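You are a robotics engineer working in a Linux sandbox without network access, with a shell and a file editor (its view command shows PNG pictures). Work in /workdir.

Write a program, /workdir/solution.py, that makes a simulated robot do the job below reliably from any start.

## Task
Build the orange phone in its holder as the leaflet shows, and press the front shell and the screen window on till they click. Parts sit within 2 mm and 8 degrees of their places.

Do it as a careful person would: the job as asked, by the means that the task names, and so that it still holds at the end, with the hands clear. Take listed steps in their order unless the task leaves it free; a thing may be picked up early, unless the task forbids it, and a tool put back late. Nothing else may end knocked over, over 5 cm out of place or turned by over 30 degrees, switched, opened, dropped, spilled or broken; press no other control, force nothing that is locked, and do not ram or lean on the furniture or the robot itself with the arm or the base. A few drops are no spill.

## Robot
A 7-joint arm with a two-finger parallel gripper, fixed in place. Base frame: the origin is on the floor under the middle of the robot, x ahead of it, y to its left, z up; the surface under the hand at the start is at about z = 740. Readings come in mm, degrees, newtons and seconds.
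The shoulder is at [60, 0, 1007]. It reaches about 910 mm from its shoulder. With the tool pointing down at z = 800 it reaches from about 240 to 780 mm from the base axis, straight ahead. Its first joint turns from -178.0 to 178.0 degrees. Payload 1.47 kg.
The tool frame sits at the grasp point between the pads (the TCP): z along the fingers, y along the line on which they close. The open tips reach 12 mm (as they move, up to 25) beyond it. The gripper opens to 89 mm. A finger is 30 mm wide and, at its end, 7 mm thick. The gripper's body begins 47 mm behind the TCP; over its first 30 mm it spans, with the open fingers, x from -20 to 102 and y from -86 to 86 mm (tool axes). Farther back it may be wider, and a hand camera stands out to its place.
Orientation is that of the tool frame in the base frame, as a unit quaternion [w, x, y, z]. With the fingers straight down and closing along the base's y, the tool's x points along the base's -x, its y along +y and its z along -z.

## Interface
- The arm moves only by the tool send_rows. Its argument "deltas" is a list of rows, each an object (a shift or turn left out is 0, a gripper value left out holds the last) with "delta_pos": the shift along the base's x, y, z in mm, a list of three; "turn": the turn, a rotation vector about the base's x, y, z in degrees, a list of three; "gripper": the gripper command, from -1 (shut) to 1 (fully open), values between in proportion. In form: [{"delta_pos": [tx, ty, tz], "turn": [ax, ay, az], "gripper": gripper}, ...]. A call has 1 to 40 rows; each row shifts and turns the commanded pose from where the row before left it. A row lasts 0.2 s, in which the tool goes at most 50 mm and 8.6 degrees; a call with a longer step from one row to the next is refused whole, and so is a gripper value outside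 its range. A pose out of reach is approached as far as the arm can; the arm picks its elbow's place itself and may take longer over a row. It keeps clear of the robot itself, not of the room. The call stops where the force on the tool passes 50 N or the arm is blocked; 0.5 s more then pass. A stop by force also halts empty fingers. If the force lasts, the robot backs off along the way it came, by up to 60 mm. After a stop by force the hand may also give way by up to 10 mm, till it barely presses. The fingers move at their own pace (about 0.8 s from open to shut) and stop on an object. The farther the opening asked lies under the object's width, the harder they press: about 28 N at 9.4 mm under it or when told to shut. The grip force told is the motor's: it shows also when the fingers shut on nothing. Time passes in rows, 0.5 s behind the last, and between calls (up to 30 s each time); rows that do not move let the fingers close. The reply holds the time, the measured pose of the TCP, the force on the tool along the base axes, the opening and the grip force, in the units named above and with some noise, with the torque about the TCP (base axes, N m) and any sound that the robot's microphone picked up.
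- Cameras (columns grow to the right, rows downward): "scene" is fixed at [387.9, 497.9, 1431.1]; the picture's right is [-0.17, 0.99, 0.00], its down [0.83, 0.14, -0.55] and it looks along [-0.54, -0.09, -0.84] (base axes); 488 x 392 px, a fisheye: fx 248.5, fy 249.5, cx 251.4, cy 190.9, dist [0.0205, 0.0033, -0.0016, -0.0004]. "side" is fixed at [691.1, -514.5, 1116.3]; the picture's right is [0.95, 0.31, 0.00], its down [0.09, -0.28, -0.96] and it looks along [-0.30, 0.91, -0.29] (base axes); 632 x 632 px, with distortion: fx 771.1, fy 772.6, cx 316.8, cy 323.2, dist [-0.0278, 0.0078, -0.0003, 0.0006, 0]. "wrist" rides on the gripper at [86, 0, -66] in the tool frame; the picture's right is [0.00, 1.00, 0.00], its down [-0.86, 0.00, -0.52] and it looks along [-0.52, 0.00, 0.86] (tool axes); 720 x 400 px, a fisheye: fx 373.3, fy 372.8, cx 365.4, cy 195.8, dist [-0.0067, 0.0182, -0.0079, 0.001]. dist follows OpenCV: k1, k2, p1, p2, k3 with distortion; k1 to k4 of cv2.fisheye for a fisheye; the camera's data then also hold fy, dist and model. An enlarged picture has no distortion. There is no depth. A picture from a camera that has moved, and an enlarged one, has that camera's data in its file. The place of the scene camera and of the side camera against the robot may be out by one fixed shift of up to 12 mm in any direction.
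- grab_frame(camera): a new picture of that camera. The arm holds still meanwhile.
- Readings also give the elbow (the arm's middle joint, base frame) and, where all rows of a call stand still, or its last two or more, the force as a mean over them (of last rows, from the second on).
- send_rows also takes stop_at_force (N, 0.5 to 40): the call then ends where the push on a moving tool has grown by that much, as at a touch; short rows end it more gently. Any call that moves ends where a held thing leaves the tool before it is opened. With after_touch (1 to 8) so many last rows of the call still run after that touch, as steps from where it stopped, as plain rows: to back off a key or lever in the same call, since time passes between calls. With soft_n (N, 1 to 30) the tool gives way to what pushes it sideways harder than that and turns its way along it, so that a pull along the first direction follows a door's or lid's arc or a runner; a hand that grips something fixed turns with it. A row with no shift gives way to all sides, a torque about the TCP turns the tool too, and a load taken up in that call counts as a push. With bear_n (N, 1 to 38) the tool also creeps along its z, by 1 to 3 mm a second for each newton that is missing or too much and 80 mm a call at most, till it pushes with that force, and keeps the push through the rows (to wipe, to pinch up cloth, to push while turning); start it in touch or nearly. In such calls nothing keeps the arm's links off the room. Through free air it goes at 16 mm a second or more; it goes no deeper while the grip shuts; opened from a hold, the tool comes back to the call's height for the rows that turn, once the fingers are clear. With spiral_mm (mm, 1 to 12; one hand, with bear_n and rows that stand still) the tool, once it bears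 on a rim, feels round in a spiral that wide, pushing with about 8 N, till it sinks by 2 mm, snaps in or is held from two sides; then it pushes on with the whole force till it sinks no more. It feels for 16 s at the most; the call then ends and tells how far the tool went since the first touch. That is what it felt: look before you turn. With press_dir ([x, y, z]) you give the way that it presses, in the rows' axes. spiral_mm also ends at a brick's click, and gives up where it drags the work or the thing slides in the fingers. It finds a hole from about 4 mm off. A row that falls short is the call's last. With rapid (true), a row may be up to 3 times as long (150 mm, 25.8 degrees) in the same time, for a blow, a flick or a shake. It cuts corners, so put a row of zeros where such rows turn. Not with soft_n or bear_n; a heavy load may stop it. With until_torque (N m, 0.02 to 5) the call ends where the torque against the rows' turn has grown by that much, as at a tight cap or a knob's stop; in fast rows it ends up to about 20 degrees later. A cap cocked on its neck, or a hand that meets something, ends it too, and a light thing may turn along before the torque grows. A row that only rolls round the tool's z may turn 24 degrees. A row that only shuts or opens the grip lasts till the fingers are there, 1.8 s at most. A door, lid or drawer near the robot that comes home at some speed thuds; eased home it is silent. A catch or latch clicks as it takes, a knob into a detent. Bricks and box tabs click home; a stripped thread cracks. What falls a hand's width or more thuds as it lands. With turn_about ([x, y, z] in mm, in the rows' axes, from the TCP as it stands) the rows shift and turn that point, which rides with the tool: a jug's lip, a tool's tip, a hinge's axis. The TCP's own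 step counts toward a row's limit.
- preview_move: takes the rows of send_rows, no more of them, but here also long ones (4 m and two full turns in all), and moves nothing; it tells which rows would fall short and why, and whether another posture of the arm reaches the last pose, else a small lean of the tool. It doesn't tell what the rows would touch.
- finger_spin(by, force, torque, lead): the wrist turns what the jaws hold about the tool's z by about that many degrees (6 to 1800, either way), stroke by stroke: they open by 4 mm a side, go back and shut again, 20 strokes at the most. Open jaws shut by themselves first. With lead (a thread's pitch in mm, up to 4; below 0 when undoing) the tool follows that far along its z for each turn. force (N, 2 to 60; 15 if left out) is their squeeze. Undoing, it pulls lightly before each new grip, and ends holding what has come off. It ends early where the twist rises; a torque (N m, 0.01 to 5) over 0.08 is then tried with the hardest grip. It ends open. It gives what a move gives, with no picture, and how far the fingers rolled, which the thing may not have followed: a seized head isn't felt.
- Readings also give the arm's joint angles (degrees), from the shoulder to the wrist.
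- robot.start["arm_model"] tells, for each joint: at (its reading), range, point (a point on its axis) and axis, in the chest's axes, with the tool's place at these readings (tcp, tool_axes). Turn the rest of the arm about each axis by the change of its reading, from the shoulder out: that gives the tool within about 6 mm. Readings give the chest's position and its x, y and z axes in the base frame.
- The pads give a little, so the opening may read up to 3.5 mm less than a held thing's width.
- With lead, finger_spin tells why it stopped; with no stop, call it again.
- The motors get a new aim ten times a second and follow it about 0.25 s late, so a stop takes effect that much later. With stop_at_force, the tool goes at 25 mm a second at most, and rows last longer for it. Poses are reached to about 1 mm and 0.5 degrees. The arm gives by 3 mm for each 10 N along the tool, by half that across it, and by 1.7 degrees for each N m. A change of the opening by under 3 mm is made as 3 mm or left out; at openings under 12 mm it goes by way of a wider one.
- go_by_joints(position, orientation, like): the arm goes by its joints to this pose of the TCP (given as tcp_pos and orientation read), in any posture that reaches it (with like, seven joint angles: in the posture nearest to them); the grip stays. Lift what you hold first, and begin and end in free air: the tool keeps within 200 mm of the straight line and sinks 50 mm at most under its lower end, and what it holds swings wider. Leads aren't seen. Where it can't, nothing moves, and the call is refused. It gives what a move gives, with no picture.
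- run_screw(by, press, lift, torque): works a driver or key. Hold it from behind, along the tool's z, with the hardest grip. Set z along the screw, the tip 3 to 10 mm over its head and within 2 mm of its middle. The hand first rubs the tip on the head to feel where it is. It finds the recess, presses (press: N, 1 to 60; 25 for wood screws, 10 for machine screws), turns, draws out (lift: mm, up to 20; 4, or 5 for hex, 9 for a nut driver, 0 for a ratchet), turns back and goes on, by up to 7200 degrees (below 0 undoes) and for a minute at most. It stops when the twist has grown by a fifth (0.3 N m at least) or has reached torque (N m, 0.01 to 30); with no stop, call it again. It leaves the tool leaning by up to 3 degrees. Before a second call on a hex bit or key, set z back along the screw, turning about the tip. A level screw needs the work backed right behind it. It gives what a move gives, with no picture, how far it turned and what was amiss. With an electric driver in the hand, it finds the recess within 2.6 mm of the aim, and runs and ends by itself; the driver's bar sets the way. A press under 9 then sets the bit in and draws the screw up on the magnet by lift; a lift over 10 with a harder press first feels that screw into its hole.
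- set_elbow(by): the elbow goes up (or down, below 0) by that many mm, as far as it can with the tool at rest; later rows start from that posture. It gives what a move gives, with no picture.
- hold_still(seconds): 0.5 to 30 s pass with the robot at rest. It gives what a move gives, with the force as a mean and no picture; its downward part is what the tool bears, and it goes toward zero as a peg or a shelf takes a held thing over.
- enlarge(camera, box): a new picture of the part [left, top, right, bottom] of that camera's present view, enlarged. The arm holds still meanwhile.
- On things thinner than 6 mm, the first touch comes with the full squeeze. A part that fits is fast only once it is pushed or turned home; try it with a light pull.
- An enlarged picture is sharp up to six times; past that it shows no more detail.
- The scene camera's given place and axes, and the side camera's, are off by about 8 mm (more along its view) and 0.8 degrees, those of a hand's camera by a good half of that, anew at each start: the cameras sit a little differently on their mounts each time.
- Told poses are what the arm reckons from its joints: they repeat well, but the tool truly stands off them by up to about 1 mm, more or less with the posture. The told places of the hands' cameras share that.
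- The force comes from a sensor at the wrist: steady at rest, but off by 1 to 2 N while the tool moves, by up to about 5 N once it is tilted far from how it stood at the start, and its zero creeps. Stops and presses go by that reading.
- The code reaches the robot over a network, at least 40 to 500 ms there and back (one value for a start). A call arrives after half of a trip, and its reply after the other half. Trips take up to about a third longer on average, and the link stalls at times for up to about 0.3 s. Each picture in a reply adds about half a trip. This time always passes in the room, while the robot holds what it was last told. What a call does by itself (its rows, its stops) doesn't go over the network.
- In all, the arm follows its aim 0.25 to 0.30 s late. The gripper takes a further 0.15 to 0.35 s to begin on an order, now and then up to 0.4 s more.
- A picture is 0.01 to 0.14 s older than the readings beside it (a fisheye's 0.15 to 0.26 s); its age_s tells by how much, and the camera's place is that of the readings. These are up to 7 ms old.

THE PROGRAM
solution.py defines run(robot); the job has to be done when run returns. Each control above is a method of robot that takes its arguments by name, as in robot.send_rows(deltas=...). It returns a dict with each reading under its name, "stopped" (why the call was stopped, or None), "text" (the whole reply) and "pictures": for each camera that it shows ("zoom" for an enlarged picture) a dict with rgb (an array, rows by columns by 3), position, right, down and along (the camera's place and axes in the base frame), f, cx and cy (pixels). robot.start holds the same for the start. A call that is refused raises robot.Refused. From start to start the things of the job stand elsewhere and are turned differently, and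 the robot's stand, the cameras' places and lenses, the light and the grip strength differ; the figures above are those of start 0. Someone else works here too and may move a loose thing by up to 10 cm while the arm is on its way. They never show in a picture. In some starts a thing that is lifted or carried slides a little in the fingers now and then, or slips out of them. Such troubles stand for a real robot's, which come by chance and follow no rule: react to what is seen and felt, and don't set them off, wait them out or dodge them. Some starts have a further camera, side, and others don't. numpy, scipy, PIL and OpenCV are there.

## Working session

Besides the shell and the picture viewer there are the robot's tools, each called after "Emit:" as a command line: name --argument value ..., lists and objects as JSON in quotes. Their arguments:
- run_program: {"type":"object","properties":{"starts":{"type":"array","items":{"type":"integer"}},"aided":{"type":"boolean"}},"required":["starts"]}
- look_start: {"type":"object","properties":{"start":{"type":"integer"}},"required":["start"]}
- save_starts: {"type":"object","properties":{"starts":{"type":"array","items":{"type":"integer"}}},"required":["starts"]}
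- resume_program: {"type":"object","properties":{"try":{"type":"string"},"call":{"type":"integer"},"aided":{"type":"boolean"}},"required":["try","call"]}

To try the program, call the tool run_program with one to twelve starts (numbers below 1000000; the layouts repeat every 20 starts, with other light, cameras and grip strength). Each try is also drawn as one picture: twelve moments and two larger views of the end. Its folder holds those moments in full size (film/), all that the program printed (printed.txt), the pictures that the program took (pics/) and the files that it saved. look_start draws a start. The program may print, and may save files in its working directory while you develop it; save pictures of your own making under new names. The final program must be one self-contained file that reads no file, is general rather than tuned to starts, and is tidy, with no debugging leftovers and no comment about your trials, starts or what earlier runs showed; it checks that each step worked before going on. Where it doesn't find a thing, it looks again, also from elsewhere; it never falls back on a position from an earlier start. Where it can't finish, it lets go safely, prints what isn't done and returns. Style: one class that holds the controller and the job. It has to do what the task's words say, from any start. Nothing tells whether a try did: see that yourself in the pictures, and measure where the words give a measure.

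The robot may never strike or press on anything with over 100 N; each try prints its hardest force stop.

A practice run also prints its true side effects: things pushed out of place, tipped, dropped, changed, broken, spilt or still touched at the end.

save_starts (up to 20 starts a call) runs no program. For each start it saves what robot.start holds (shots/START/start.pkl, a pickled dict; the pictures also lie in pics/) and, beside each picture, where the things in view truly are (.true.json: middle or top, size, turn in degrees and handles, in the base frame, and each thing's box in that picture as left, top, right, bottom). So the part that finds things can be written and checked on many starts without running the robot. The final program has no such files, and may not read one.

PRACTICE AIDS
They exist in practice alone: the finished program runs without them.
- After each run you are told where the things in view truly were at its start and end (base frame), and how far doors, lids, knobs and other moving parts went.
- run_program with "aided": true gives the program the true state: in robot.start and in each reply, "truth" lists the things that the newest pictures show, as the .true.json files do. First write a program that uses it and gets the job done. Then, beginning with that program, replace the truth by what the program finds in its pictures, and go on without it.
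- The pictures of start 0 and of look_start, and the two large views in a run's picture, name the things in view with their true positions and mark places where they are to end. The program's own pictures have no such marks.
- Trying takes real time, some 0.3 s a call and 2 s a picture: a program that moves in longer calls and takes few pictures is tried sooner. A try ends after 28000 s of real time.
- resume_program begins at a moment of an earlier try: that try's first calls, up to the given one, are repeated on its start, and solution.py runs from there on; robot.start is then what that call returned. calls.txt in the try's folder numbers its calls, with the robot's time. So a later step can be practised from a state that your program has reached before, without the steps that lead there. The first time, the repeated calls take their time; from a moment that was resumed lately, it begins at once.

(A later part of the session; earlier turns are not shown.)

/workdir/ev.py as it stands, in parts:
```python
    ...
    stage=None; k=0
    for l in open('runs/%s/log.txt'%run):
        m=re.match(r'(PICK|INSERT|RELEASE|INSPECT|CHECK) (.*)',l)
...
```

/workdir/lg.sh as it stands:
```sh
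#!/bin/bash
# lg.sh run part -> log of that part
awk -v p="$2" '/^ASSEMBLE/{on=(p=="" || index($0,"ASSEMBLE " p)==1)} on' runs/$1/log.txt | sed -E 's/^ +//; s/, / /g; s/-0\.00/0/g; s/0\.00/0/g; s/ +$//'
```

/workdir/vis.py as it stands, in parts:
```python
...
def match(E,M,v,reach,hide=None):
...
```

Emit:
run_program --starts '[0,1,7,9,14,15]'

```text
start 0: the program ran to its end; ended at 247 s after 129 calls; force stops 2, the hardest at 74 N; side effects: none; picture: runs/016_start0/film.png
truly, at the start (base frame, mm): rear housing middle [343.0, 436.0, 752.0], turned -47.0 degrees; phone cell middle [580.0, 249.0, 756.0], turned -44.0 degrees; ringer middle [626.0, 210.0, 756.0], turned -44.0 degrees; vibrator motor middle [491.0, 152.0, 756.0], turned -44.0 degrees; rear camera middle [534.0, 110.0, 756.0], turned -44.0 degrees; torch diode middle [456.0, 117.0, 756.0], turned -44.0 degrees; torch diode middle [499.0, 75.0, 756.0], turned -44.0 degrees; earphone connector middle [574.0, 66.0, 756.0], turned -44.0 degrees; aerial strip middle [547.0, 176.0, 756.0], turned -44.0 degrees; charging connector middle [540.0, 31.0, 756.0], turned -44.0 degrees; mouthpiece capsule middle [421.0, 81.0, 756.0], turned -44.0 degrees; main board middle [648.0, 138.0, 754.0], turned -44.0 degrees; phone screen middle [251.0, 350.0, 755.0], turned -47.0 degrees; earpiece middle [464.0, 39.0, 755.0], turned -44.0 degrees; call key strip middle [261.0, 232.0, 757.0], turned -47.0 degrees; number pad middle [195.0, 297.0, 757.0], turned -47.0 degrees
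truly, at the end (base frame, mm): rear housing middle [463.0, 265.0, 756.0], turned -45.0 degrees; phone cell middle [453.0, 255.0, 755.0], turned -45.0 degrees; ringer middle [626.0, 210.0, 756.0], turned -44.0 degrees; vibrator motor middle [491.0, 152.0, 756.0], turned -44.0 degrees; rear camera middle [534.0, 110.0, 756.0], turned -44.0 degrees; torch diode middle [456.0, 117.0, 756.0], turned -44.0 degrees; torch diode middle [499.0, 75.0, 756.0], turned -44.0 degrees; earphone connector middle [574.0, 66.0, 756.0], turned -44.0 degrees; aerial strip middle [547.0, 176.0, 756.0], turned -44.0 degrees; charging connector middle [540.0, 31.0, 756.0], turned -44.0 degrees; mouthpiece capsule middle [421.0, 81.0, 756.0], turned -44.0 degrees; main board middle [648.0, 138.0, 754.0], turned -44.0 degrees; phone screen middle [251.0, 350.0, 755.0], turned -47.0 degrees; earpiece middle [464.0, 39.0, 755.0], turned -44.0 degrees; call key strip middle [261.0, 232.0, 757.0], turned -47.0 degrees; number pad middle [195.0, 297.0, 757.0], turned -47.0 degrees
 | fitted 1

start 1: the program ran to its end; ended at 747 s after 375 calls; force stops 1, the hardest at 62 N; side effects: none; picture: runs/016_start1/film.png
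truly, at the start (base frame, mm): rear housing middle [343.0, 446.0, 752.0], turned -44.0 degrees; phone cell middle [601.0, 242.0, 756.0], turned -47.0 degrees; ringer middle [645.0, 201.0, 756.0], turned -47.0 degrees; vibrator motor middle [508.0, 148.0, 756.0], turned -47.0 degrees; rear camera middle [549.0, 104.0, 756.0], turned -47.0 degrees; torch diode middle [471.0, 114.0, 756.0], turned -47.0 degrees; torch diode middle [513.0, 70.0, 756.0], turned -47.0 degrees; earphone connector middle [587.0, 58.0, 756.0], turned -47.0 degrees; aerial strip middle [565.0, 169.0, 756.0], turned -47.0 degrees; charging connector middle [552.0, 25.0, 756.0], turned -47.0 degrees; mouthpiece capsule middle [435.0, 79.0, 756.0], turned -47.0 degrees; main board middle [664.0, 128.0, 754.0], turned -47.0 degrees; phone screen middle [256.0, 355.0, 755.0], turned -44.0 degrees; earpiece middle [476.0, 36.0, 755.0], turned -47.0 degrees; call key strip middle [271.0, 238.0, 757.0], turned -44.0 degrees; number pad middle [203.0, 300.0, 757.0], turned -44.0 degrees
truly, at the end (base frame, mm): rear housing middle [463.0, 264.0, 756.0], turned -45.0 degrees; phone cell middle [453.0, 255.0, 755.0], turned -45.0 degrees; ringer middle [474.0, 293.0, 755.0], turned -49.0 degrees; vibrator motor middle [494.0, 272.0, 755.0], turned -45.0 degrees; rear camera middle [498.0, 297.0, 755.0], turned -45.0 degrees; torch diode middle [511.0, 297.0, 756.0], turned -45.0 degrees; torch diode middle [498.0, 315.0, 755.0], turned -45.0 degrees; earphone connector middle [483.0, 312.0, 755.0], turned -45.0 degrees; aerial strip middle [565.0, 169.0, 756.0], turned -47.0 degrees; charging connector middle [552.0, 25.0, 756.0], turned -47.0 degrees; mouthpiece capsule middle [435.0, 79.0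, 756.0], turned -47.0 degrees; main board middle [664.0, 128.0, 754.0], turned -47.0 degrees; phone screen middle [256.0, 355.0, 755.0], turned -44.0 degrees; earpiece middle [476.0, 36.0, 755.0], turned -47.0 degrees; call key strip middle [271.0, 238.0, 757.0], turned -44.0 degrees; number pad middle [203.0, 300.0, 757.0], turned -44.0 degrees
left di:3/2 FAIL right d:2/1 | fitted 7

start 7: the program ran to its end; ended at 530 s after 275 calls; force stops 0; side effects: none; picture: runs/016_start7/film.png
truly, at the start (base frame, mm): rear housing middle [519.0, 396.0, 752.0], turned -44.0 degrees; phone cell middle [773.0, 204.0, 756.0], turned -47.0 degrees; ringer middle [817.0, 162.0, 756.0], turned -47.0 degrees; vibrator motor middle [679.0, 111.0, 756.0], turned -47.0 degrees; rear camera middle [719.0, 67.0, 756.0], turned -47.0 degrees; torch diode middle [642.0, 77.0, 756.0], turned -47.0 degrees; torch diode middle [682.0, 33.0, 756.0], turned -47.0 degrees; earphone connector middle [757.0, 20.0, 756.0], turned -47.0 degrees; aerial strip middle [736.0, 131.0, 756.0], turned -47.0 degrees; charging connector middle [722.0, -12.0, 756.0], turned -47.0 degrees; mouthpiece capsule middle [605.0, 43.0, 756.0], turned -47.0 degrees; main board middle [835.0, 89.0, 754.0], turned -47.0 degrees; phone screen middle [431.0, 305.0, 755.0], turned -44.0 degrees; earpiece middle [646.0, -1.0, 755.0], turned -47.0 degrees; call key strip middle [446.0, 188.0, 757.0], turned -44.0 degrees; number pad middle [378.0, 250.0, 757.0], turned -44.0 degrees
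truly, at the end (base frame, mm): rear housing middle [639.0, 229.0, 756.0], turned -45.0 degrees; phone cell middle [630.0, 219.0, 755.0], turned -45.0 degrees; ringer middle [651.0, 257.0, 755.0], turned -48.0 degrees; vibrator motor middle [670.0, 237.0, 755.0], turned -45.0 degrees; rear camera middle [674.0, 261.0, 755.0], turned -45.0 degrees; torch diode middle [674.0, 279.0, 755.0], turned -45.0 degrees; torch diode middle [747.0, 68.0, 750.0], turned -44.0 degrees; earphone connector middle [659.0, 276.0, 755.0], turned -46.0 degrees; aerial strip middle [736.0, 131.0, 756.0], turned -47.0 degrees; charging connector middle [722.0, -12.0, 756.0], turned -47.0 degrees; mouthpiece capsule middle [605.0, 43.0, 756.0], turned -47.0 degrees; main board middle [835.0, 89.0, 754.0], turned -47.0 degrees; phone screen middle [431.0, 305.0, 755.0], turned -44.0 degrees; earpiece middle [646.0, -1.0, 755.0], turned -47.0 degrees; call key strip middle [446.0, 188.0, 757.0], turned -44.0 degrees; number pad middle [378.0, 250.0, 757.0], turned -44.0 degrees
FAIL right d:1/0 | fitted 7

start 9: the program ran to its end; ended at 709 s after 375 calls; force stops 0; side effects: none; picture: runs/016_start9/film.png
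truly, at the start (base frame, mm): rear housing middle [421.0, 448.0, 752.0], turned -47.0 degrees; phone cell middle [648.0, 251.0, 756.0], turned -44.0 degrees; ringer middle [694.0, 212.0, 756.0], turned -44.0 degrees; vibrator motor middle [560.0, 153.0, 756.0], turned -44.0 degrees; rear camera middle [603.0, 112.0, 756.0], turned -44.0 degrees; torch diode middle [525.0, 117.0, 756.0], turned -44.0 degrees; torch diode middle [568.0, 76.0, 756.0], turned -44.0 degrees; earphone connector middle [643.0, 67.0, 756.0], turned -44.0 degrees; aerial strip middle [616.0, 177.0, 756.0], turned -44.0 degrees; charging connector middle [610.0, 32.0, 756.0], turned -44.0 degrees; mouthpiece capsule middle [490.0, 81.0, 756.0], turned -44.0 degrees; main board middle [717.0, 140.0, 754.0], turned -44.0 degrees; phone screen middle [329.0, 361.0, 755.0], turned -47.0 degrees; earpiece middle [533.0, 40.0, 755.0], turned -44.0 degrees; call key strip middle [339.0, 244.0, 757.0], turned -47.0 degrees; number pad middle [273.0, 308.0, 757.0], turned -47.0 degrees
truly, at the end (base frame, mm): rear housing middle [533.0, 264.0, 756.0], turned -45.0 degrees; phone cell middle [523.0, 255.0, 755.0], turned -45.0 degrees; ringer middle [544.0, 293.0, 755.0], turned -45.0 degrees; vibrator motor middle [563.0, 272.0, 755.0], turned -45.0 degrees; rear camera middle [567.0, 296.0, 755.0], turned -45.0 degrees; torch diode middle [574.0, 304.0, 758.0], turned -131.0 degrees; torch diode middle [567.0, 315.0, 755.0], turned -46.0 degrees; earphone connector middle [553.0, 312.0, 755.0], turned -45.0 degrees; aerial strip middle [616.0, 177.0, 756.0], turned -44.0 degrees; charging connector middle [610.0, 32.0, 756.0], turned -44.0 degrees; mouthpiece capsule middle [490.0, 81.0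, 756.0], turned -44.0 degrees; main board middle [717.0, 140.0, 754.0], turned -44.0 degrees; phone screen middle [329.0, 361.0, 755.0], turned -47.0 degrees; earpiece middle [533.0, 40.0, 755.0], turned -44.0 degrees; call key strip middle [339.0, 244.0, 757.0], turned -47.0 degrees; number pad middle [273.0, 308.0, 757.0], turned -47.0 degrees
ringer:1/7 FAIL left di:3/2 | fitted 6

start 14: the program ran to its end; ended at 756 s after 337 calls; force stops 0; side effects: none; picture: runs/016_start14/film.png
truly, at the start (base frame, mm): rear housing middle [435.0, 418.0, 752.0], turned -44.0 degrees; phone cell middle [700.0, 215.0, 756.0], turned -50.0 degrees; ringer middle [742.0, 172.0, 756.0], turned -50.0 degrees; vibrator motor middle [601.0, 128.0, 756.0], turned -50.0 degrees; rear camera middle [640.0, 82.0, 756.0], turned -50.0 degrees; torch diode middle [563.0, 96.0, 756.0], turned -50.0 degrees; torch diode middle [601.0, 50.0, 756.0], turned -50.0 degrees; earphone connector middle [675.0, 33.0, 756.0], turned -50.0 degrees; aerial strip middle [660.0, 145.0, 756.0], turned -50.0 degrees; charging connector middle [638.0, 2.0, 756.0], turned -50.0 degrees; mouthpiece capsule middle [524.0, 64.0, 756.0], turned -50.0 degrees; main board middle [756.0, 98.0, 754.0], turned -50.0 degrees; phone screen middle [347.0, 328.0, 755.0], turned -44.0 degrees; earpiece middle [563.0, 18.0, 755.0], turned -50.0 degrees; call key strip middle [362.0, 210.0, 757.0], turned -44.0 degrees; number pad middle [294.0, 272.0, 757.0], turned -44.0 degrees
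truly, at the end (base frame, mm): rear housing middle [569.0, 229.0, 756.0], turned -45.0 degrees; phone cell middle [559.0, 219.0, 755.0], turned -46.0 degrees; ringer middle [580.0, 257.0, 755.0], turned -50.0 degrees; vibrator motor middle [599.0, 237.0, 755.0], turned -46.0 degrees; rear camera middle [603.0, 261.0, 755.0], turned -46.0 degrees; torch diode middle [612.0, 268.0, 758.0], turned -70.0 degrees; torch diode middle [604.0, 279.0, 755.0], turned -45.0 degrees; earphone connector middle [589.0, 276.0, 755.0], turned -46.0 degrees; aerial strip middle [660.0, 145.0, 756.0], turned -50.0 degrees; charging connector middle [638.0, 2.0, 756.0], turned -50.0 degrees; mouthpiece capsule middle [524.0, 64.0, 756.0], turned -50.0 degrees; main board middle [756.0, 98.0, 754.0], turned -50.0 degrees; phone screen middle [347.0, 328.0, 755.0], turned -44.0 degrees; earpiece middle [563.0, 18.0, 755.0], turned -50.0 degrees; call key strip middle [362.0, 210.0, 757.0], turned -44.0 degrees; number pad middle [294.0, 272.0, 757.0], turned -44.0 degrees
left di:3/2 FAIL right d:0/0 | fitted 7

start 15: the program ran to its end; ended at 1038 s after 506 calls; force stops 0; side effects: none; picture: runs/016_start15/film.png
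truly, at the start (base frame, mm): rear housing middle [453.0, 339.0, 752.0], turned -51.0 degrees; phone cell middle [705.0, 136.0, 756.0], turned -46.0 degrees; ringer middle [750.0, 96.0, 756.0], turned -46.0 degrees; vibrator motor middle [614.0, 41.0, 756.0], turned -46.0 degrees; rear camera middle [656.0, -2.0, 756.0], turned -46.0 degrees; torch diode middle [578.0, 6.0, 756.0], turned -46.0 degrees; torch diode middle [620.0, -37.0, 756.0], turned -46.0 degrees; earphone connector middle [695.0, -48.0, 756.0], turned -46.0 degrees; aerial strip middle [671.0, 63.0, 756.0], turned -46.0 degrees; charging connector middle [661.0, -81.0, 756.0], turned -46.0 degrees; mouthpiece capsule middle [542.0, -29.0, 756.0], turned -46.0 degrees; main board middle [771.0, 24.0, 754.0], turned -46.0 degrees; phone screen middle [355.0, 260.0, 755.0], turned -51.0 degrees; earpiece middle [584.0, -72.0, 755.0], turned -46.0 degrees; call key strip middle [355.0, 142.0, 757.0], turned -51.0 degrees; number pad middle [295.0, 212.0, 757.0], turned -51.0 degrees
truly, at the end (base frame, mm): rear housing middle [568.0, 158.0, 756.0], turned -45.0 degrees; phone cell middle [558.0, 148.0, 755.0], turned -45.0 degrees; ringer middle [579.0, 186.0, 755.0], turned -47.0 degrees; vibrator motor middle [599.0, 166.0, 755.0], turned -46.0 degrees; rear camera middle [603.0, 190.0, 755.0], turned -45.0 degrees; torch diode middle [603.0, 208.0, 755.0], turned -46.0 degrees; torch diode middle [618.0, 193.0, 755.0], turned -45.0 degrees; earphone connector middle [588.0, 205.0, 755.0], turned -44.0 degrees; aerial strip middle [533.0, 123.0, 755.0], turned -45.0 degrees; charging connector middle [521.0, 121.0, 755.0], turned -44.0 degrees; mouthpiece capsule middle [534.0, 108.0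, 755.0], turned -44.0 degrees; main board middle [568.0, 158.0, 760.0], turned -45.0 degrees; phone screen middle [355.0, 260.0, 755.0], turned -51.0 degrees; earpiece middle [584.0, -72.0, 755.0], turned -46.0 degrees; call key strip middle [355.0, 142.0, 757.0], turned -51.0 degrees; number pad middle [295.0, 212.0, 757.0], turned -51.0 degrees
left di:4/2 right d:2/2 | fitted 11
```

```bash
cd /workdir; for s in 0 15; do tail -5 runs/016_start$s/log.txt | cut -c1-250; tail -12 runs/016_start$s/printed.txt | cut -c1-200; done; ./lg.sh 016_start0 cell | cut -c1-170 | tail -62
```

```text
      121 send t=245.0 p=[606.1, 352.2, 852.1] F=[-2.5, -2.6, 2.6] o=89.1  stopped in row 4: the force on the tool passed its limit at 56 N (the readings are from after the stop); the c 
   inspect None
=> cell False off  picks 1 touches 1 t=245
Not done: cell, motor, ringer, earphone connector, camera, left diode, right diode, mouthpiece, charging connector, aerial, board, earpiece, screen, number pad, call keys, shell, window
      122 send t=247.1 p=[606.4, 352.0, 940.6] F=[-0.1, -0.1, 0.1] o=88.9   
 | fitted 1
   fit#289 board f=0.20 d=[-0.15 1.04 0.10] [-0.24 1.26 -0.44] at [15.12 -20.82 3.39] [-0.25 1.26 0.88]
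   inspect None
=> board False off  picks 1 touches 1 t=1034
Not done: board, earpiece, screen, number pad, call keys, shell, window
      500 send t=1037.7 p=[524.1, 164.5, 886.7] F=[-1.3, 0.2, 0.6] o=88.8   
left di:4/2 right d:2/2 | fitted 11
88 send t=175.2 p=[453.0 254.9 796.7] F=[-0.3 0.1 -0.2] o=0.0
89 send t=176.4 p=[452.9 254.9 788.4] F=[0.0 -0.1 0.0] o=0.0
90 send t=178.7 p=[452.7 254.5 786.2] F=[-0.2 -0.1 0.3] o=0.0  T8
touch True tip 9.23 proud 1.25
91 send t=180.3 p=[452.9 253.8 801.9] F=[-0.2 -0.4 -0.1] o=0.0
check False
INSPECT cell
92 send t=183.0 p=[491.0 222.2 803.5] F=[-0.1 -0.2 -0.2] o=88.9
fit#42 cell f=0.27 d=[-2.10 0.37 0] [0 0 4.26] at [-2.39 -13.14 3.95] [-0.17 0.07 4.52]
fit#43 cell f=0.30 d=[0.11 0.02 0.09] [0 0 0.16] at [-2.28 -13.10 4.04] [-0.17 0.07 4.68]
fit#44 cell f=0.38 d=[1.50 1.80 3.01] [3.89 -2.77 -2.12] at [-1.03 -11.21 6.95] [3.83 -2.54 2.40]
inspect None
SURVEY 1
94 send t=185.5 p=[422.5 228.2 853.8] F=[0.0 0.0 0.1] o=88.9
cand [('0.79' '[-0.22 -14.05]' 0) ('0.74' '[-42.71 -138.48]' 179) ('0.60' '[-52.39 -135.42]' 89)]
INSPECT cell
96 send t=191.0 p=[490.7 222.0 802.9] F=[-0.2 -0.2 0.1] o=88.9
fit#45 cell f=0.27 d=[-2.41 1.06 0] [0 0 3.57] at [-2.63 -12.99 4.44] [0 0 3.74]
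fit#46 cell f=0.28 d=[-0.14 -0.25 -0.35] [0 0 0.06] at [-2.75 -13.26 4.08] [0 0 3.80]
fit#47 cell f=0.35 d=[1.29 1.42 2.37] [3.78 -2.11 -1.78] at [-1.43 -11.49 6.80] [3.85 -1.99 1.96]
inspect None
INSPECT cell
inspect None
SURVEY 5
98 send t=195.2 p=[258.1 296.5 937.7] F=[0.0 -0.1 -0.2] o=88.9 [72 -36 -15 161 -24 35 30]
100 send t=197.4 p=[330.2 368.3 933.3] F=[0.3 -0.2 0.1] o=88.9
102 send t=198.4 p=[330.2 368.4 933.5] F=[-0.1 0.1 0.0] o=88.9
REFUSED go_by_joints it found no way there; nothing moved
103 send t=200.9 p=[410.2 216.6 934.1] F=[0.1 0.0 -0.2] o=88.9
105 send t=201.9 p=[410.1 216.7 934.0] F=[0.2 0.1 -0.3] o=88.9
REFUSED go_by_joints it found no way there; nothing moved
REFUSED go_by_joints it found no way there; nothing moved
106 send t=204.6 p=[563.9 134.7 934.2] F=[0.0 0.1 -0.1] o=88.9
108 send t=205.6 p=[563.8 134.8 934.1] F=[0.0 -0.2 0.0] o=88.9
109 go_b t=208.2 p=[564.2 135.1 934.3] F=[-0.2 -0.1 -0.2] o=88.9 [96 38 -96 128 78 57 -86]
110 send t=210.4 p=[471.8 44.3 934.6] F=[0.1 -0.1 0.1] o=88.9
cand [('1.18' '[-11.44 -21.18]' 90) ('1.10' '[-0.44 -21.60]' -90) ('0.91' '[47.11 191.37]' -1)]
INSPECT cell
112 send t=228.4 p=[471.0 225.6 803.3] F=[-0.1 -0.2 -0.2] o=88.9 [82 38 -65 119 55 65 -149]
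fit#48 cell f=0.06 d=[-1.20 0.43 0] [0 0 -0.52] at [-11.86 -22.38 4.44] [0 0 89.89]
fit#49 cell f=0.04 d=[0.23 -0.08 1.86] [0 0 0.36] at [-11.78 -22.15 6.30] [0 0 90.25]
fit#50 cell f=0.08 d=[-0.30 -0.21 3.23] [-0.29 9.57 0.46] at [-11.65 -22.69 7.66] [-7.74 7.30 90.13]
inspect None
INSPECT cell
114 send t=235.1 p=[484.3 210.5 803.8] F=[0.0 -0.1 -0.1] o=88.9 [108 67 -83 126 66 59 34]
fit#51 cell f=0.09 d=[0.28 0.72 0] [0 0 0.22] at [0.28 -21.88 4.44] [0 0 -89.72]
fit#52 cell f=0.06 d=[-0.27 1.37 2.09] [0 0 0.03] at [1.65 -21.60 6.53] [0 0 -89.69]
fit#53 cell f=0.05 d=[-0.25 1.43 2.09] [0.18 -0.18 0.06] at [1.71 -21.61 6.53] [0 -0.29 -89.66]
inspect None
INSPECT cell
116 send t=236.6 p=[483.6 210.7 855.5] F=[-0.1 0.1 0.1] o=88.9
117 go_b t=238.0 p=[484.1 211.2 855.3] F=[0.0 -0.3 -0.2] o=88.9 [108 40 -81 128 35 46 51]
118 send t=241.6 p=[580.5 362.4 825.4] F=[-2.4 -4.0 2.4] o=88.0 [67 37 -36 104 41 32 -24] stopped in row 13: the force on the tool passed its limit at 74 N (the readings 
inspect None
INSPECT cell
119 send t=242.4 p=[578.8 361.4 854.4] F=[-1.7 -1.1 0.9] o=88.9
120 go_b t=243.6 p=[579.8 362.0 855.4] F=[-0.4 -1.3 0.2] o=88.9 [83 45 -58 102 57 45 -32]
121 send t=245.0 p=[606.1 352.2 852.1] F=[-2.5 -2.6 2.6] o=89.1  stopped in row 4: the force on the tool passed its limit at 56 N (the readings are from after the stop); 
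inspect None
=> cell False off  picks 1 touches 1 t=245
Not done: cell motor ringer earphone connector camera left diode right diode mouthpiece charging connector aerial board earpiece screen number pad call keys shell window
122 send t=247.1 p=[606.4 352.0 940.6] F=[-0.1 -0.1 0.1] o=88.9
```

```bash
cd /workdir; ls -l --time-style=full-iso runs/016_start*/log.txt runs/016_start0/fit0001.pkl runs/016_start15/fit0001.pkl runs/016_start7/fit0001.pkl| cut -c30-; ./lg.sh 016_start0 | cut -c1-150 | head -92
```

```text
0 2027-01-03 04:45:32.924169895 +0000 runs/016_start0/fit0001.pkl
9 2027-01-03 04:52:42.685738206 +0000 runs/016_start0/log.txt
6 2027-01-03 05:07:09.637699272 +0000 runs/016_start1/log.txt
0 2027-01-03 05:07:34.509698155 +0000 runs/016_start14/log.txt
0 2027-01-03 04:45:32.837609522 +0000 runs/016_start15/fit0001.pkl
4 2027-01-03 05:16:59.569672779 +0000 runs/016_start15/log.txt
0 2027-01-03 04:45:28.902194487 +0000 runs/016_start7/fit0001.pkl
6 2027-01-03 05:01:33.421714371 +0000 runs/016_start7/log.txt
5 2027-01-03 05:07:38.965697955 +0000 runs/016_start9/log.txt
ASSEMBLE housing
state 35
cand [('1.33' '[-206.91 37.19]' -2) ('0.78' '[-206.07 69.22]' -1) ('0.74' '[-326.68 -4.53]' 0)]
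INSPECT housing
36 send t=88.3 p=[377.8 402.0 791.8] F=[0.2 -0.3 -0.4] o=88.9 [114 40 -63 124 57 39 -30]
fit#8 housing f=0.36 d=[1.23 0.40 0] [0 0 -0.25] at [-205.67 37.56 -3.56] [0 0 -1.76]
fit#9 housing f=0.83 d=[-0.36 -0.41 -1.10] [0 0 0.14] at [-206.05 37.16 -4.66] [0 0 -1.63]
fit#10 housing f=0.83 d=[-0.10 -0.07 -0.20] [-0.20 0.09 0.07] at [-206.15 37.09 -4.87] [-0.20 0.09 -1.55]
38 send t=89.8 p=[377.3 402.1 801.5] F=[0.1 -0.2 -0.3] o=88.9
39 send t=91.9 p=[343.7 436.4 790.2] F=[0.0 -0.2 0.1] o=88.9
fit#11 housing f=0.94 d=[0.14 -0.16 0] [0 0 0.03] at [-205.91 37.00 -4.66] [0 0 -1.59]
fit#12 housing f=0.94 d=[0 0.01 0.02] [0 0 0] at [-205.91 37.01 -4.64] [0.01 0 -1.59]
fit#13 housing f=0.93 d=[0 0.04 0.12] [0.13 -0.04 0] at [-205.91 37.04 -4.54] [0.13 -0.04 -1.59]
inspect [-205.89 37.32 -4.26][0 0 -1.59]
PICK housing
41 send t=93.8 p=[343.5 436.5 786.7] F=[-0.1 0.0 0.0] o=67.5
42 send t=94.8 p=[343.8 436.6 779.0] F=[-0.1 -0.2 -0.1] o=67.5
43 send t=99.5 p=[343.8 436.4 767.0] F=[-0.5 0.0 0.9] o=68.0  T21
touch True tip -3.86 proud -5.86
fit#14 housing f=0.73 d=[0.01 0.16 -0.01] [0.01 0 0.01] at [-205.88 37.48 -3.87] [0.01 0 -1.58]
44 send t=101.6 p=[344.5 437.0 770.8] F=[0.0 -0.1 -0.2] o=67.5
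45 send t=102.8 p=[344.5 437.0 771.0] F=[0.2 -0.2 0.8] o=58.1
46 send t=105.0 p=[343.9 437.0 792.1] F=[0.3 -0.1 -0.5] o=58.1
pick True low 1.79 lean 10 dz -0.39
INSERT housing
fit#15 housing f=0.66 d=[-0.21 0.25 -0.01] [0 0 -0.05] at [-206.04 37.19 17.01] [-0.09 0.17 -1.56]
fit#16 housing f=0.89 d=[0.01 -0.32 -0.73] [0 0 -0.01] at [-206.04 36.87 16.29] [-0.08 0.17 -1.57]
fit#17 housing f=0.90 d=[0.01 0.07 0.13] [0.18 -0.26 -0.01] at [-206.03 36.94 16.41] [0.09 -0.09 -1.58]
48 send t=108.6 p=[462.4 264.9 793.1] F=[0.0 -0.2 -0.3] o=58.1 [93 29 -59 131 52 34 -50]
fit#18 housing f=0.87 d=[-0.03 0 0] [0.01 0 -0.01] at [-0.59 -1.11 17.37] [-0.15 0.03 0.25]
fit#19 housing f=0.87 d=[0 -0.03 -0.05] [0 0 0] at [-0.60 -1.14 17.32] [-0.15 0.03 0.25]
fit#20 housing f=0.88 d=[0 0.04 0.09] [0.15 -0.29 -0.01] at [-0.59 -1.08 17.46] [0 -0.25 0.24]
fit#21 holder f=1.00 d=[-0.09 0.14 -0.02] [0 0 0] at [-0.09 0.14 -0.02] [0 0 0]
51 send t=110.6 p=[464.0 265.5 783.2] F=[0.1 -0.1 -0.3] o=58.1
52 send t=112.4 p=[463.9 265.6 780.4] F=[0.0 -0.1 -0.4] o=58.1
53 send t=115.6 p=[463.8 265.5 775.1] F=[0.5 -0.2 0.5] o=58.1  T13
touch True part-seat [0.05 0.40 -0.49] [-0.08 0.01 0.17]
insert True
RELEASE housing
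54 send t=116.8 p=[463.8 265.4 775.1] F=[0.0 0.0 -0.2] o=62.0
55 send t=118.3 p=[463.2 264.7 792.9] F=[-0.4 0.0 0.0] o=62.0
CHECK housing
state 55
56 send t=119.1 p=[463.0 264.6 801.8] F=[0.1 0.1 -0.4] o=62.0
57 send t=121.7 p=[463.4 264.7 794.4] F=[-0.1 -0.1 0.0] o=88.9
fit#22 holder f=1.00 d=[-0.10 -0.11 0] [0 0 0] at [-0.10 -0.11 0] [0 0 0]
fit#23 housing f=0.99 d=[-0.17 0.19 -0.01] [0 0 0.22] at [-0.17 0.19 -0.01] [0 0 0.22]
59 send t=123.8 p=[461.9 265.1 791.9] F=[0.0 -0.1 -0.1] o=0.0
60 send t=125.0 p=[462.8 264.7 783.5] F=[-0.1 0.0 -0.2] o=0.0
61 send t=127.6 p=[462.8 265.0 779.8] F=[0.1 0.2 0.8] o=0.0  T10
touch True tip 1.86 proud -0.14
62 send t=129.3 p=[462.1 265.5 796.1] F=[-0.2 0.0 -0.3] o=0.0
check True
=> housing True off [-0.17 0.19] picks 1 touches 1 t=129
ASSEMBLE cell
state 62
cand [('1.21' '[93.73 72.62]' 1) ('0.94' '[-11.05 48.46]' 0) ('0.90' '[48.62 191.89]' -2)]
INSPECT cell
63 send t=131.4 p=[462.5 264.8 854.4] F=[-0.1 -0.1 -0.1] o=0.0
64 go_b t=133.0 p=[462.6 265.4 855.3] F=[0.2 -0.2 -0.3] o=0.0 [121 38 -88 140 90 38 -78]
65 send t=136.1 p=[547.3 287.9 803.5] F=[0.1 0.2 -0.1] o=88.9
fit#24 cell f=0.78 d=[0.13 0.39 0] [0 0 -0.06] at [93.85 73.01 3.46] [0 0 0.72]
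fit#25 cell f=0.76 d=[0.45 -0.58 -1.96] [0 0 -0.22] at [94.31 72.43 1.51] [0 0 0.51]
fit#26 cell f=0.88 d=[0.24 -0.06 -0.85] [1.15 -0.64 0.13] at [94.09 72.95 2.62] [1.15 -0.63 0.85]
67 send t=138.4 p=[583.1 252.2 803.7] F=[-0.1 -0.2 -0.2] o=88.9
fit#27 cell f=0.63 d=[0.62 -0.01 0] [0 0 0.02] at [94.47 73.01 3.46] [0 0 0.74]
fit#28 cell f=0.77 d=[-0.19 -0.41 -1.58] [0 0 -0.20] at [94.29 72.59 1.88] [0 0 0.54]
fit#29 cell f=0.93 d=[0.01 0.19 0.46] [0.73 0.09 -0.05] at [94.30 72.78 2.34] [0.73 0.09 0.49]
inspect [94.29 72.54 2.17][0.73 0.09 0.49]
PICK cell
69 send t=140.7 p=[582.1 251.3 798.5] F=[-0.1 0.0 -0.1] o=48.4
70 send t=141.7 p=[582.9 251.7 790.9] F=[-0.3 -0.1 0.1] o=48.4
71 send t=149.5 p=[582.4 251.0 771.6] F=[-0.5 0.3 0.7] o=48.0  T36
touch True tip -4.11 proud -12.10
fit#30 cell f=0.75 d=[0.06 0.46 0] [0 0 0.04] at [94.35 73.00 2.89] [0.73 0.09 0.54]
72 send t=152.1 p=[583.2 251.4 782.8] F=[-0.1 0.1 -0.1] o=48.4 [81 54 -65 111 78 52 -69]
73 send t=153.9 p=[582.9 251.5 783.6] F=[-0.1 0.1 -0.3] o=48.4
74 send t=155.7 p=[583.0 251.3 782.8] F=[0.1 -0.1 -0.2] o=48.4
75 send t=156.9 p=[583.0 251.7 783.0] F=[-0.3 -0.2 -0.1] o=38.1
76 send t=158.9 p=[583.4 251.2 798.0] F=[-0.1 0.0 -0.7] o=38.1
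pick True low 3.33 lean 15 dz -0.73
INSERT cell
fit#31 cell f=0.67 d=[-0.19 0.29 0] [0 0 0.17] at [94.62 73.19 17.98] [0.61 -0.08 0.61]
fit#32 cell f=0.90 d=[-0.06 -0.19 -0.48] [0 0 -0.03] at [94.57 73.01 17.49] [0.61 -0.08 0.58]
fit#33 cell f=0.98 d=[-0.01 0.11 0.22] [0.27 0.30 -0.03] at [94.56 73.11 17.71] [0.88 0.22 0.55]
78 send t=161.6 p=[455.1 257.7 798.9] F=[0.0 -0.3 -0.5] o=38.1
fit#34 cell f=0.84 d=[0.03 -0.04 0] [0 0 0.02] at [-0.75 -13.79 18.43] [-0.23 0.16 0.23]
fit#35 cell f=0.84 d=[0 0.03 0.05] [0 0 0] at [-0.74 -13.76 18.47] [-0.23 0.16 0.22]
fit#36 cell f=0.92 d=[0 0.17 0.31] [0.30 0.24 -0.04] at [-0.75 -13.61 18.74] [0.07 0.39 0.18]
fit#37 holder f=1.00 d=[0.31 0.13 0.35] [0 0 -0.03] at [0.31 0.13 0.35] [0 0 -0.03]
fit#38 housing f=0.84 d=[0.01 0.05 0] [0 0 -0.02] at [-0.17 0.25 -0.01] [0 0 0.20]
81 send t=163.7 p=[455.4 257.8 789.1] F=[-0.2 -0.1 -0.4] o=38.1
```

```bash
cd /workdir; cat > sm.py <<'E'
# sm.py run... [-p part] : one line per attempt
import sys,re
a=sys.argv[1:]; parts=None
if '-p' in a: i=a.index('-p'); parts=a[i+1:]; a=a[:i]
import glob
runs=[r[5:] for x in a for r in sorted(glob.glob('runs/'+x+('' if 'start' in x else '_start*')))]
rows={}
for run in runs:
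    cur=None; st=None; line=''
    def flush():
        global line
        if line: rows.setdefault(cur,[]).append('%-4s%s'%(run.split('start')[1],line))
        line=''
    for l in open('runs/%s/log.txt'%run):
        l=l.strip(); m=re.match(r'(ASSEMBLE|INSPECT|PICK|INSERT|RELEASE|CHECK|SURVEY) (.*)',l)
        if m:
            st=m[1]
            if st=='ASSEMBLE': flush(); cur=m[2]
            if st=='SURVEY': line+=' S'+m[2]
            if st=='CHECK' and cur is None: cur=m[2]
            continue
        if cur is None: continue
        if l.startswith('inspect None'): line+=' x'
        m=re.match(r'pick (\w+) ?(low (\S+) lean (\S+) dz (\S+))?',l)
        if m: line+=' P%s'%(m[1][0]+('(%.1f,%s,%.1f)'%(float(m[3]),m[4],float(m[5])) if m[2] else ''))
        m=re.match(r'touch (\w)\w+ part-seat \[(.*?)\]',l)
        if m: line+=' %s[%s]'%(m[1],' '.join('%.1f'%float(x) for x in m[2].split()))
        m=re.match(r'fit#(\d+) (.*?) f=(\S+) d=\[(\S+) (\S+) \S+ \[\S+ \S+ (\S+)\]',l)
        if m and st=='CHECK' and m[2]==cur: line+=' | #%s f%s (%.1f %.1f %.0f)'%(m[1],m[3],float(m[4]),float(m[5]),float(m[6]))
        m=re.match(r'touch \w+ tip \S+ proud (\S+)',l)
        if m and st=='CHECK': line+=' proud '+m[1]
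        if 'passed its limit' in l: line+=' !FORCE'
        if 'left the tool' in l: line+=' !LOST'
        if 'click' in l: line+=' CLICK@'+re.search(r'F=\[.*?, .*?, (.*?)\]',l)[1]
        if l.startswith('check'): line+=' '+('ok' if 'True' in l else 'NO'); flush()
    flush()
for p in rows:
    if parts is None or p in parts: print(p); print('\n'.join('  '+r[:260] for r in rows[p]))
E
python sm.py 016
```

```text
None
  0    S4
  1    S4
  14   S4
  15   S4
  7    S4
  9    S4
housing
  0    PT(1.8,10,-0.4) T[0.1 0.4 -0.5] | #23 f0.99 (-0.2 0.2 0) proud -0.14 ok
  1    PT(1.9,10,-0.3) T[0.0 0.1 -0.5] | #24 f0.89 (-0.2 0.3 0) proud -0.13 ok
  14   PT(1.9,10,0.5) F[0.4 0.5 -0.4] | #24 f0.99 (-0.1 0.4 0) proud -0.12 ok
  15   PT(1.5,10,-0.8) F[0.2 0.0 -0.2] | #24 f0.97 (-0.4 0.1 -0) proud 0.38 ok
  7    PT(1.6,10,-0.7) T[-0.2 0.4 2.7] T[0.0 -0.4 0.1] | #28 f0.97 (-0.3 -0.2 -0) proud 0.06 ok
  9    PT(2.1,10,0.2) T[-0.0 -0.1 -0.2] | #24 f0.97 (0.3 0.2 -0) proud 0.03 ok
cell
  0    PT(3.3,15,-0.7) F[-0.3 0.2 0.6] | #41 f0.70 (-0.2 0.4 0) proud 1.25 NO
  0    x S1 x x S5 x x !FORCE x !FORCE x
  1    PT(3.5,15,-0.6) F[-0.1 0.3 0.2] | #42 f0.70 (-0.2 0.2 0) proud -0.02 ok
  14   PT(3.5,15,0.3) F[-0.2 0.4 -0.0] | #42 f0.70 (-0.2 0.2 0) proud 0.01 ok
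  15   PT(3.4,15,-1.6) F[-0.2 -0.0 0.4] | #42 f0.70 (-0.1 -0.4 -0) proud 0.13 ok
  7    PT(3.6,15,-1.8) F[-0.1 0.3 1.1] | #46 f0.70 (-0.1 0.4 -0) proud 0.21 ok
  9    PT(3.7,15,-0.3) F[0.3 0.4 0.5] | #42 f0.70 (0.4 0.3 0) proud -0.11 ok
motor
  1    PT(3.5,25,-0.2) F[0.2 -0.4 0.2] | #60 f0.85 (-0.0 -0.3 0) proud -0.01 ok
  14   PT(3.3,25,-0.5) F[-0.2 0.4 0.7] | #60 f0.78 (0.1 0.1 -1) proud -0.16 ok
  15   PT(3.2,25,-0.5) F[-0.1 -0.3 0.2] | #60 f0.99 (0.1 -0.3 -0) proud 0.15 ok
  7    PT(3.2,25,-0.2) F[-0.2 0.3 0.9] | #64 f1.00 (-0.4 0.5 0) proud 0.17 ok
  9    PT(3.5,25,-0.3) F[-0.2 0.1 0.3] | #60 f0.97 (0.5 0.3 -0) proud -0.16 ok
ringer
  1    PT(1.0,25,0.2) F[-0.5 -0.0 1.1] | #78 f0.76 (-0.1 0.2 0) proud 0.03 ok
  14   PT(1.5,25,-0.0) F[-0.3 -0.1 1.1] | #78 f0.58 (-0.2 0.3 0) proud -0.03 ok
  15   PT(1.4,25,0.6) F[-0.0 0.3 0.8] | #78 f0.75 (-0.3 -0.2 0) proud -0.39 ok
  7    PT(1.3,25,0.6) F[-0.4 -0.3 0.8] | #82 f0.70 (-0.0 0.0 0) proud 0.01 ok
  9    PT(1.8,25,0.3) F[0.1 0.5 1.4] T[-0.3 -0.7 4.4] T[0.6 0.5 4.0] T[0.4 -0.3 4.2] T[0.1 -0.5 4.1] T[0.7 -0.2 4.5] T[0.2 0.1 4.0] | #108 f0.78 (-0.0 0.2 0) proud -0.11 ok
earphone connector
  1    PT(3.3,30,0.4) F[0.3 -0.3 0.6] | #96 f0.95 (0.0 0.0 -0) proud -0.37 ok
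  14   PT(3.3,30,0.1) F[0.0 -0.0 0.5] | #96 f0.90 (0.1 -0.2 0) proud -0.30 ok
  15   PT(3.4,30,0.4) F[0.3 0.5 0.4] | #96 f0.90 (0.3 0.1 0) proud -0.01 ok
  7    PT(3.4,30,-0.5) F[-0.2 0.3 0.4] | #100 f0.89 (0.1 0.2 -0) proud -0.38 ok
  9    PT(3.3,30,0.4) F[0.4 -0.1 0.6] | #126 f0.91 (0.4 -0.1 -0) proud -0.59 ok
camera
  1    PT(2.4,25,0.0) F[0.2 0.2 -0.2] | #114 f1.00 (-0.0 0.0 -0) proud -0.19 ok
  14   PT(2.2,25,0.0) F[0.5 0.1 -0.2] | #114 f0.85 (0.1 -0.1 -0) proud -0.27 ok
  15   PT(2.4,25,-0.4) F[-0.2 -0.1 0.5] | #114 f0.93 (-0.1 -0.1 -0) proud 0.04 ok
  7    PT(2.4,25,-0.7) F[0.2 0.0 0.7] | #118 f0.92 (-0.1 -0.3 0) proud 0.10 ok
  9    PT(2.3,25,0.4) T[-0.4 0.7 1.6] F[0.0 0.4 0.5] | #149 f1.00 (0.1 0.2 -0) proud -0.38 ok
left diode
  1    PF PT(2.3,25,0.1) F[-0.3 0.4 0.4] | #138 f0.79 (0.4 -0.1 -5) proud 0.65 NO
  1    PT(2.9,25,0.0) F[-0.3 0.1 0.9] | #155 f0.74 (0.2 -0.5 2) proud 0.38 ok
  14   PT(2.9,25,0.3) F[-0.6 -0.3 0.8] | #132 f0.71 (0.6 0.0 -7) proud 1.28 NO
  14   PF x S1 S5 PT(2.9,25,0.4) F[-0.1 -0.2 0.5] | #159 f1.00 (0.3 0.4 -0) proud -0.36 ok
  15   PT(2.6,25,0.4) F[0.1 0.7 0.7] | #132 f0.70 (0.7 -0.5 -3) proud 1.17 NO
  15   PF PF PT(2.5,25,0.0) F[0.0 0.3 1.7] | #161 f1.00 (-0.2 0.2 -1) proud -0.06 ok
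  7    PT(2.7,25,0.4) F[-0.0 0.2 0.2] | #136 f1.00 (-0.1 0.0 -0) proud -0.21 ok
  9    PT(2.5,25,0.5) F[-0.1 -0.3 -0.2] | #167 f0.66 (1.3 -0.5 -10) proud 1.06 NO
  9    x S1 x x S5 PT(2.7,25,-0.6) F[0.4 0.3 0.4] | #194 f0.77 (0.1 -0.3 -9) proud 0.87 NO
  9    PF x S1 x S5 x x
right diode
  1    PT(3.1,25,0.3) F[-0.2 0.4 0.8] | #173 f0.22 (0.9 0.9 -1) NO
  1    !LOST PF x S1 !FORCE x x S5 x x
  14   x S1 x x S5 x x
  15   PT(2.9,25,0.2) F[-0.0 -0.4 1.0] | #179 f0.75 (1.0 -0.2 -6) proud 1.33 NO
  15   PT(3.3,25,0.0) F[-0.1 -0.4 1.1] | #196 f1.00 (0.1 -0.2 0) proud 0.08 ok
  7    !LOST PF(3.3,25,-0.2) x S1 x x S5 x x
mouthpiece
  15   PT(3.0,25,-0.2) F[0.3 0.2 1.4] | #214 f1.00 (-0.2 0.4 -0) proud 0.03 ok
charging connector
  15   PT(3.5,25,0.5) F[-0.3 -0.2 0.8] | #232 f0.69 (-0.3 0.3 0) proud 0.23 ok
aerial
  15   PT(3.2,25,-0.5) F[0.2 -0.1 0.8] | #250 f1.00 (-0.3 -0.2 0) proud 0.46 ok
board
  15   PT(-1.1,10,-1.2) T[-0.7 0.2 0.7] | #268 f0.72 (-0.8 -0.3 0) proud 0.93 NO
  15   x S1 S5 x x x x
```

```bash
cd /workdir; ./lg.sh 016_start7 "right diode" | cut -c1-150 | grep -v "^fit" | head -32;  ./lg.sh 016_start9 "left diode" | cut -c1-150 | head -48; python vf.py 016_start0 41 42 016_start15 268 016_start9 159 162 167 016_start14 124 127 132 016_start15 171 174 179 -c 4 -s 380 -z 5
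```

```text
ASSEMBLE right diode
state 227
cand [('1.47' '[169.14 -109.02]' -1) ('0.95' '[106.30 -157.03]' -6) ('0.72' '[227.15 -112.95]' -2)]
INSPECT right diode
228 send t=421.6 p=[674.9 280.5 854.4] F=[0.0 -1.4 -0.2] o=0.0
229 go_b t=424.3 p=[675.3 280.2 854.9] F=[-0.1 -1.6 -0.3] o=0.0 [65 47 -54 97 77 44 -70]
230 send t=428.9 p=[647.9 66.1 804.4] F=[0.4 0.4 0.3] o=88.7 [74 69 -74 108 63 46 24]
232 send t=430.5 p=[647.6 65.8 854.4] F=[0.3 0.6 0.1] o=88.7
233 go_b t=431.9 p=[648.1 65.9 854.8] F=[0.4 0.4 0.2] o=88.7 [69 46 -64 111 30 36 41]
234 send t=434.5 p=[683.6 31.7 804.9] F=[0.1 0.6 0.4] o=88.7
inspect [169.57 -108.63 2.30][0.01 0 -2.41]
PICK right diode
236 send t=436.3 p=[684.1 32.5 800.5] F=[0.4 0.7 0.2] o=18.7
237 send t=437.3 p=[683.7 31.3 792.9] F=[0.3 0.3 0.4] o=18.7
238 send t=444.6 p=[683.4 31.4 774.6] F=[0.1 0.4 0.7] o=18.7  T33
touch True tip -4.49 proud -12.45
239 send t=447.1 p=[683.3 31.3 784.1] F=[0.5 0.7 0.1] o=18.7
240 send t=448.3 p=[683.4 31.3 784.2] F=[0.4 0.4 0.1] o=8.8
241 send t=449.9 p=[683.2 31.5 799.8] F=[0.4 0.5 0.2] o=0.0  stopped in row 6: the held thing left the tool; the commanded pose is now the measured on
pick False low 3.27 lean 25 dz -0.20
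RELEASE right diode
242 send t=451.3 p=[683.3 31.4 818.2] F=[0.2 0.4 0.2] o=0.0
INSPECT right diode
243 send t=454.2 p=[647.7 66.4 819.0] F=[0.4 0.5 0.2] o=88.7
inspect None
SURVEY 1
245 send t=458.6 p=[654.8 5.3 867.9] F=[0.3 -1.7 -0.4] o=88.7 [3 21 -8 114 50 34 -88]
cand [('0.89' '[190.53 -40.95]' 35) ('0.79' '[227.23 -113.36]' -1)]
INSPECT right diode
247 send t=465.1 p=[654.8 5.3 867.9] F=[-0.1 -1.7 -0.4] o=88.7
248 go_b t=467.2 p=[654.6 5.2 867.9] F=[-0.2 -1.5 -0.6] o=88.7 [50 40 -66 111 80 59 -100]
249 send t=470.1 p=[710.8 101.4 805.0] F=[0.2 -0.7 -0.1] o=88.7 [64 65 -67 99 75 41 -20]
ASSEMBLE left diode
state 234
cand [('1.48' '[158.98 -108.02]' 1) ('1.47' '[98.95 -109.09]' 1) ('0.96' '[98.92 -159.83]' -5)]
INSPECT left diode
235 send t=413.9 p=[535.1 109.8 804.4] F=[-0.1 0.4 0.0] o=88.9 [98 62 -78 130 63 40 27]
fit#150 left diode f=1.00 d=[0.19 -0.68 0] [0 0 0.14] at [159.18 -108.70 2.59] [0 0 1.01]
fit#151 left diode f=1.00 d=[-0.01 -0.02 0.76] [0 0 0.03] at [159.18 -108.72 3.35] [0 0 1.04]
fit#152 left diode f=1.00 d=[-0.20 -0.11 0.93] [-1.27 2.75 0.07] at [158.99 -108.82 3.52] [-1.29 2.74 1.08]
237 send t=415.4 p=[534.8 109.9 855.0] F=[-0.4 0.5 -0.1] o=88.9
238 go_b t=416.8 p=[535.0 109.7 854.9] F=[0.1 0.3 0.2] o=88.9 [99 40 -80 132 30 33 45]
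239 send t=418.6 p=[569.0 74.1 804.2] F=[-0.1 0.3 0.0] o=88.9
fit#153 left diode f=1.00 d=[-0.25 0.60 0] [0 0 0.03] at [158.92 -108.10 2.59] [0 0 1.05]
fit#154 left diode f=1.00 d=[0.10 -0.02 0.27] [0 0 -0.01] at [159.02 -108.12 2.86] [0 0 1.04]
fit#155 left diode f=1.00 d=[0.58 -0.09 1.24] [-0.29 -2.45 -0.09] at [159.50 -108.18 3.83] [-0.27 -2.45 0.96]
inspect [159.18 -108.43 3.37][0 0 1.05]
PICK left diode
241 send t=420.5 p=[569.2 74.1 801.3] F=[0.0 0.2 0.0] o=24.1
242 send t=421.5 p=[570.1 74.7 794.2] F=[-0.2 0.1 0.2] o=19.1
243 send t=428.7 p=[569.5 74.2 775.3] F=[-0.4 0.3 0.5] o=19.1  T33
touch True tip -4.15 proud -12.12
fit#156 left diode f=1.00 d=[-0.16 0.31 0] [0 0 -0.01] at [159.01 -108.12 2.85] [0 0 1.03]
244 send t=431.2 p=[569.9 73.6 784.6] F=[-0.2 0.3 0.2] o=19.1
245 send t=432.4 p=[569.9 73.6 784.6] F=[-0.1 0.3 0.1] o=8.6
246 send t=434.4 p=[569.7 73.6 799.8] F=[-0.2 0.1 -0.2] o=8.6
pick True low 2.48 lean 25 dz 0.52
INSERT left diode
fit#157 left diode f=0.47 d=[0.01 0.10 0] [0 0 -0.18] at [159.22 -108.30 18.09] [0.04 -0.11 0.89]
fit#158 left diode f=0.79 d=[-4.40 0.64 -10.19] [0 0 0.04] at [154.83 -107.72 7.89] [0.04 -0.11 0.94]
fit#159 left diode f=0.77 d=[-1.22 0.06 -2.53] [-0.74 3.19 0.31] at [153.61 -107.68 5.36] [-0.73 3.08 1.24]
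248 send t=438.1 p=[571.9 309.7 809.6] F=[-0.1 0.4 0.1] o=8.6 [88 57 -62 99 30 48 66]
fit#160 left diode f=0.63 d=[0.12 -0.01 0] [0 0 3.70] at [-11.03 59.62 17.30] [0.05 -0.11 3.66]
fit#161 left diode f=0.60 d=[1.94 -0.57 4.87] [0 0 -3.74] at [-9.07 59.17 22.17] [0.05 -0.11 -0.08]
fit#162 left diode f=0.65 d=[1.72 -0.15 4.92] [3.11 6.14 -4.61] at [-9.32 59.57 22.22] [2.96 6.13 -0.95]
fit#163 holder f=1.00 d=[0.36 -0.15 -0.06] [0 0 0.07] at [0.36 -0.15 -0.06] [0 0 0.07]
fit#164 housing f=0.78 d=[-0.23 -0.01 0] [0 0 -0.02] at [-0.66 0.26 -0.03] [0 0 -0.11]
251 send t=440.1 p=[571.3 308.9 800.4] F=[0.1 0.3 0.2] o=8.6
252 send t=441.8 p=[571.7 309.1 796.8] F=[-0.1 0.1 0.2] o=8.6
253 send t=443.8 p=[571.6 309.2 793.6] F=[-0.2 0.2 0.1] o=8.6
touch False part-seat [-0.09 -0.27 -0.24] [0.10 0.02 0]
insert True
RELEASE left diode
254 send t=445.2 p=[571.6 309.2 793.6] F=[-0.1 0.3 0.1] o=12.2
255 send t=446.6 p=[571.5 309.3 812.0] F=[-0.3 0.4 -0.1] o=12.2
CHECK left diode
state 255
256 send t=451.5 p=[569.4 315.3 800.8] F=[-0.2 0.2 0.1] o=88.9 [29 28 6 121 43 3 -53]
fit#165 holder f=1.00 d=[-0.36 0.13 -0.07] [0 0 -0.07] at [-0.36 0.13 -0.07] [0 0 -0.07]
fit#166 housing f=0.93 d=[0.41 -0.02 0] [0 0 0.19] at [-0.25 0.24 -0.03] [0 0 0.08]
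```

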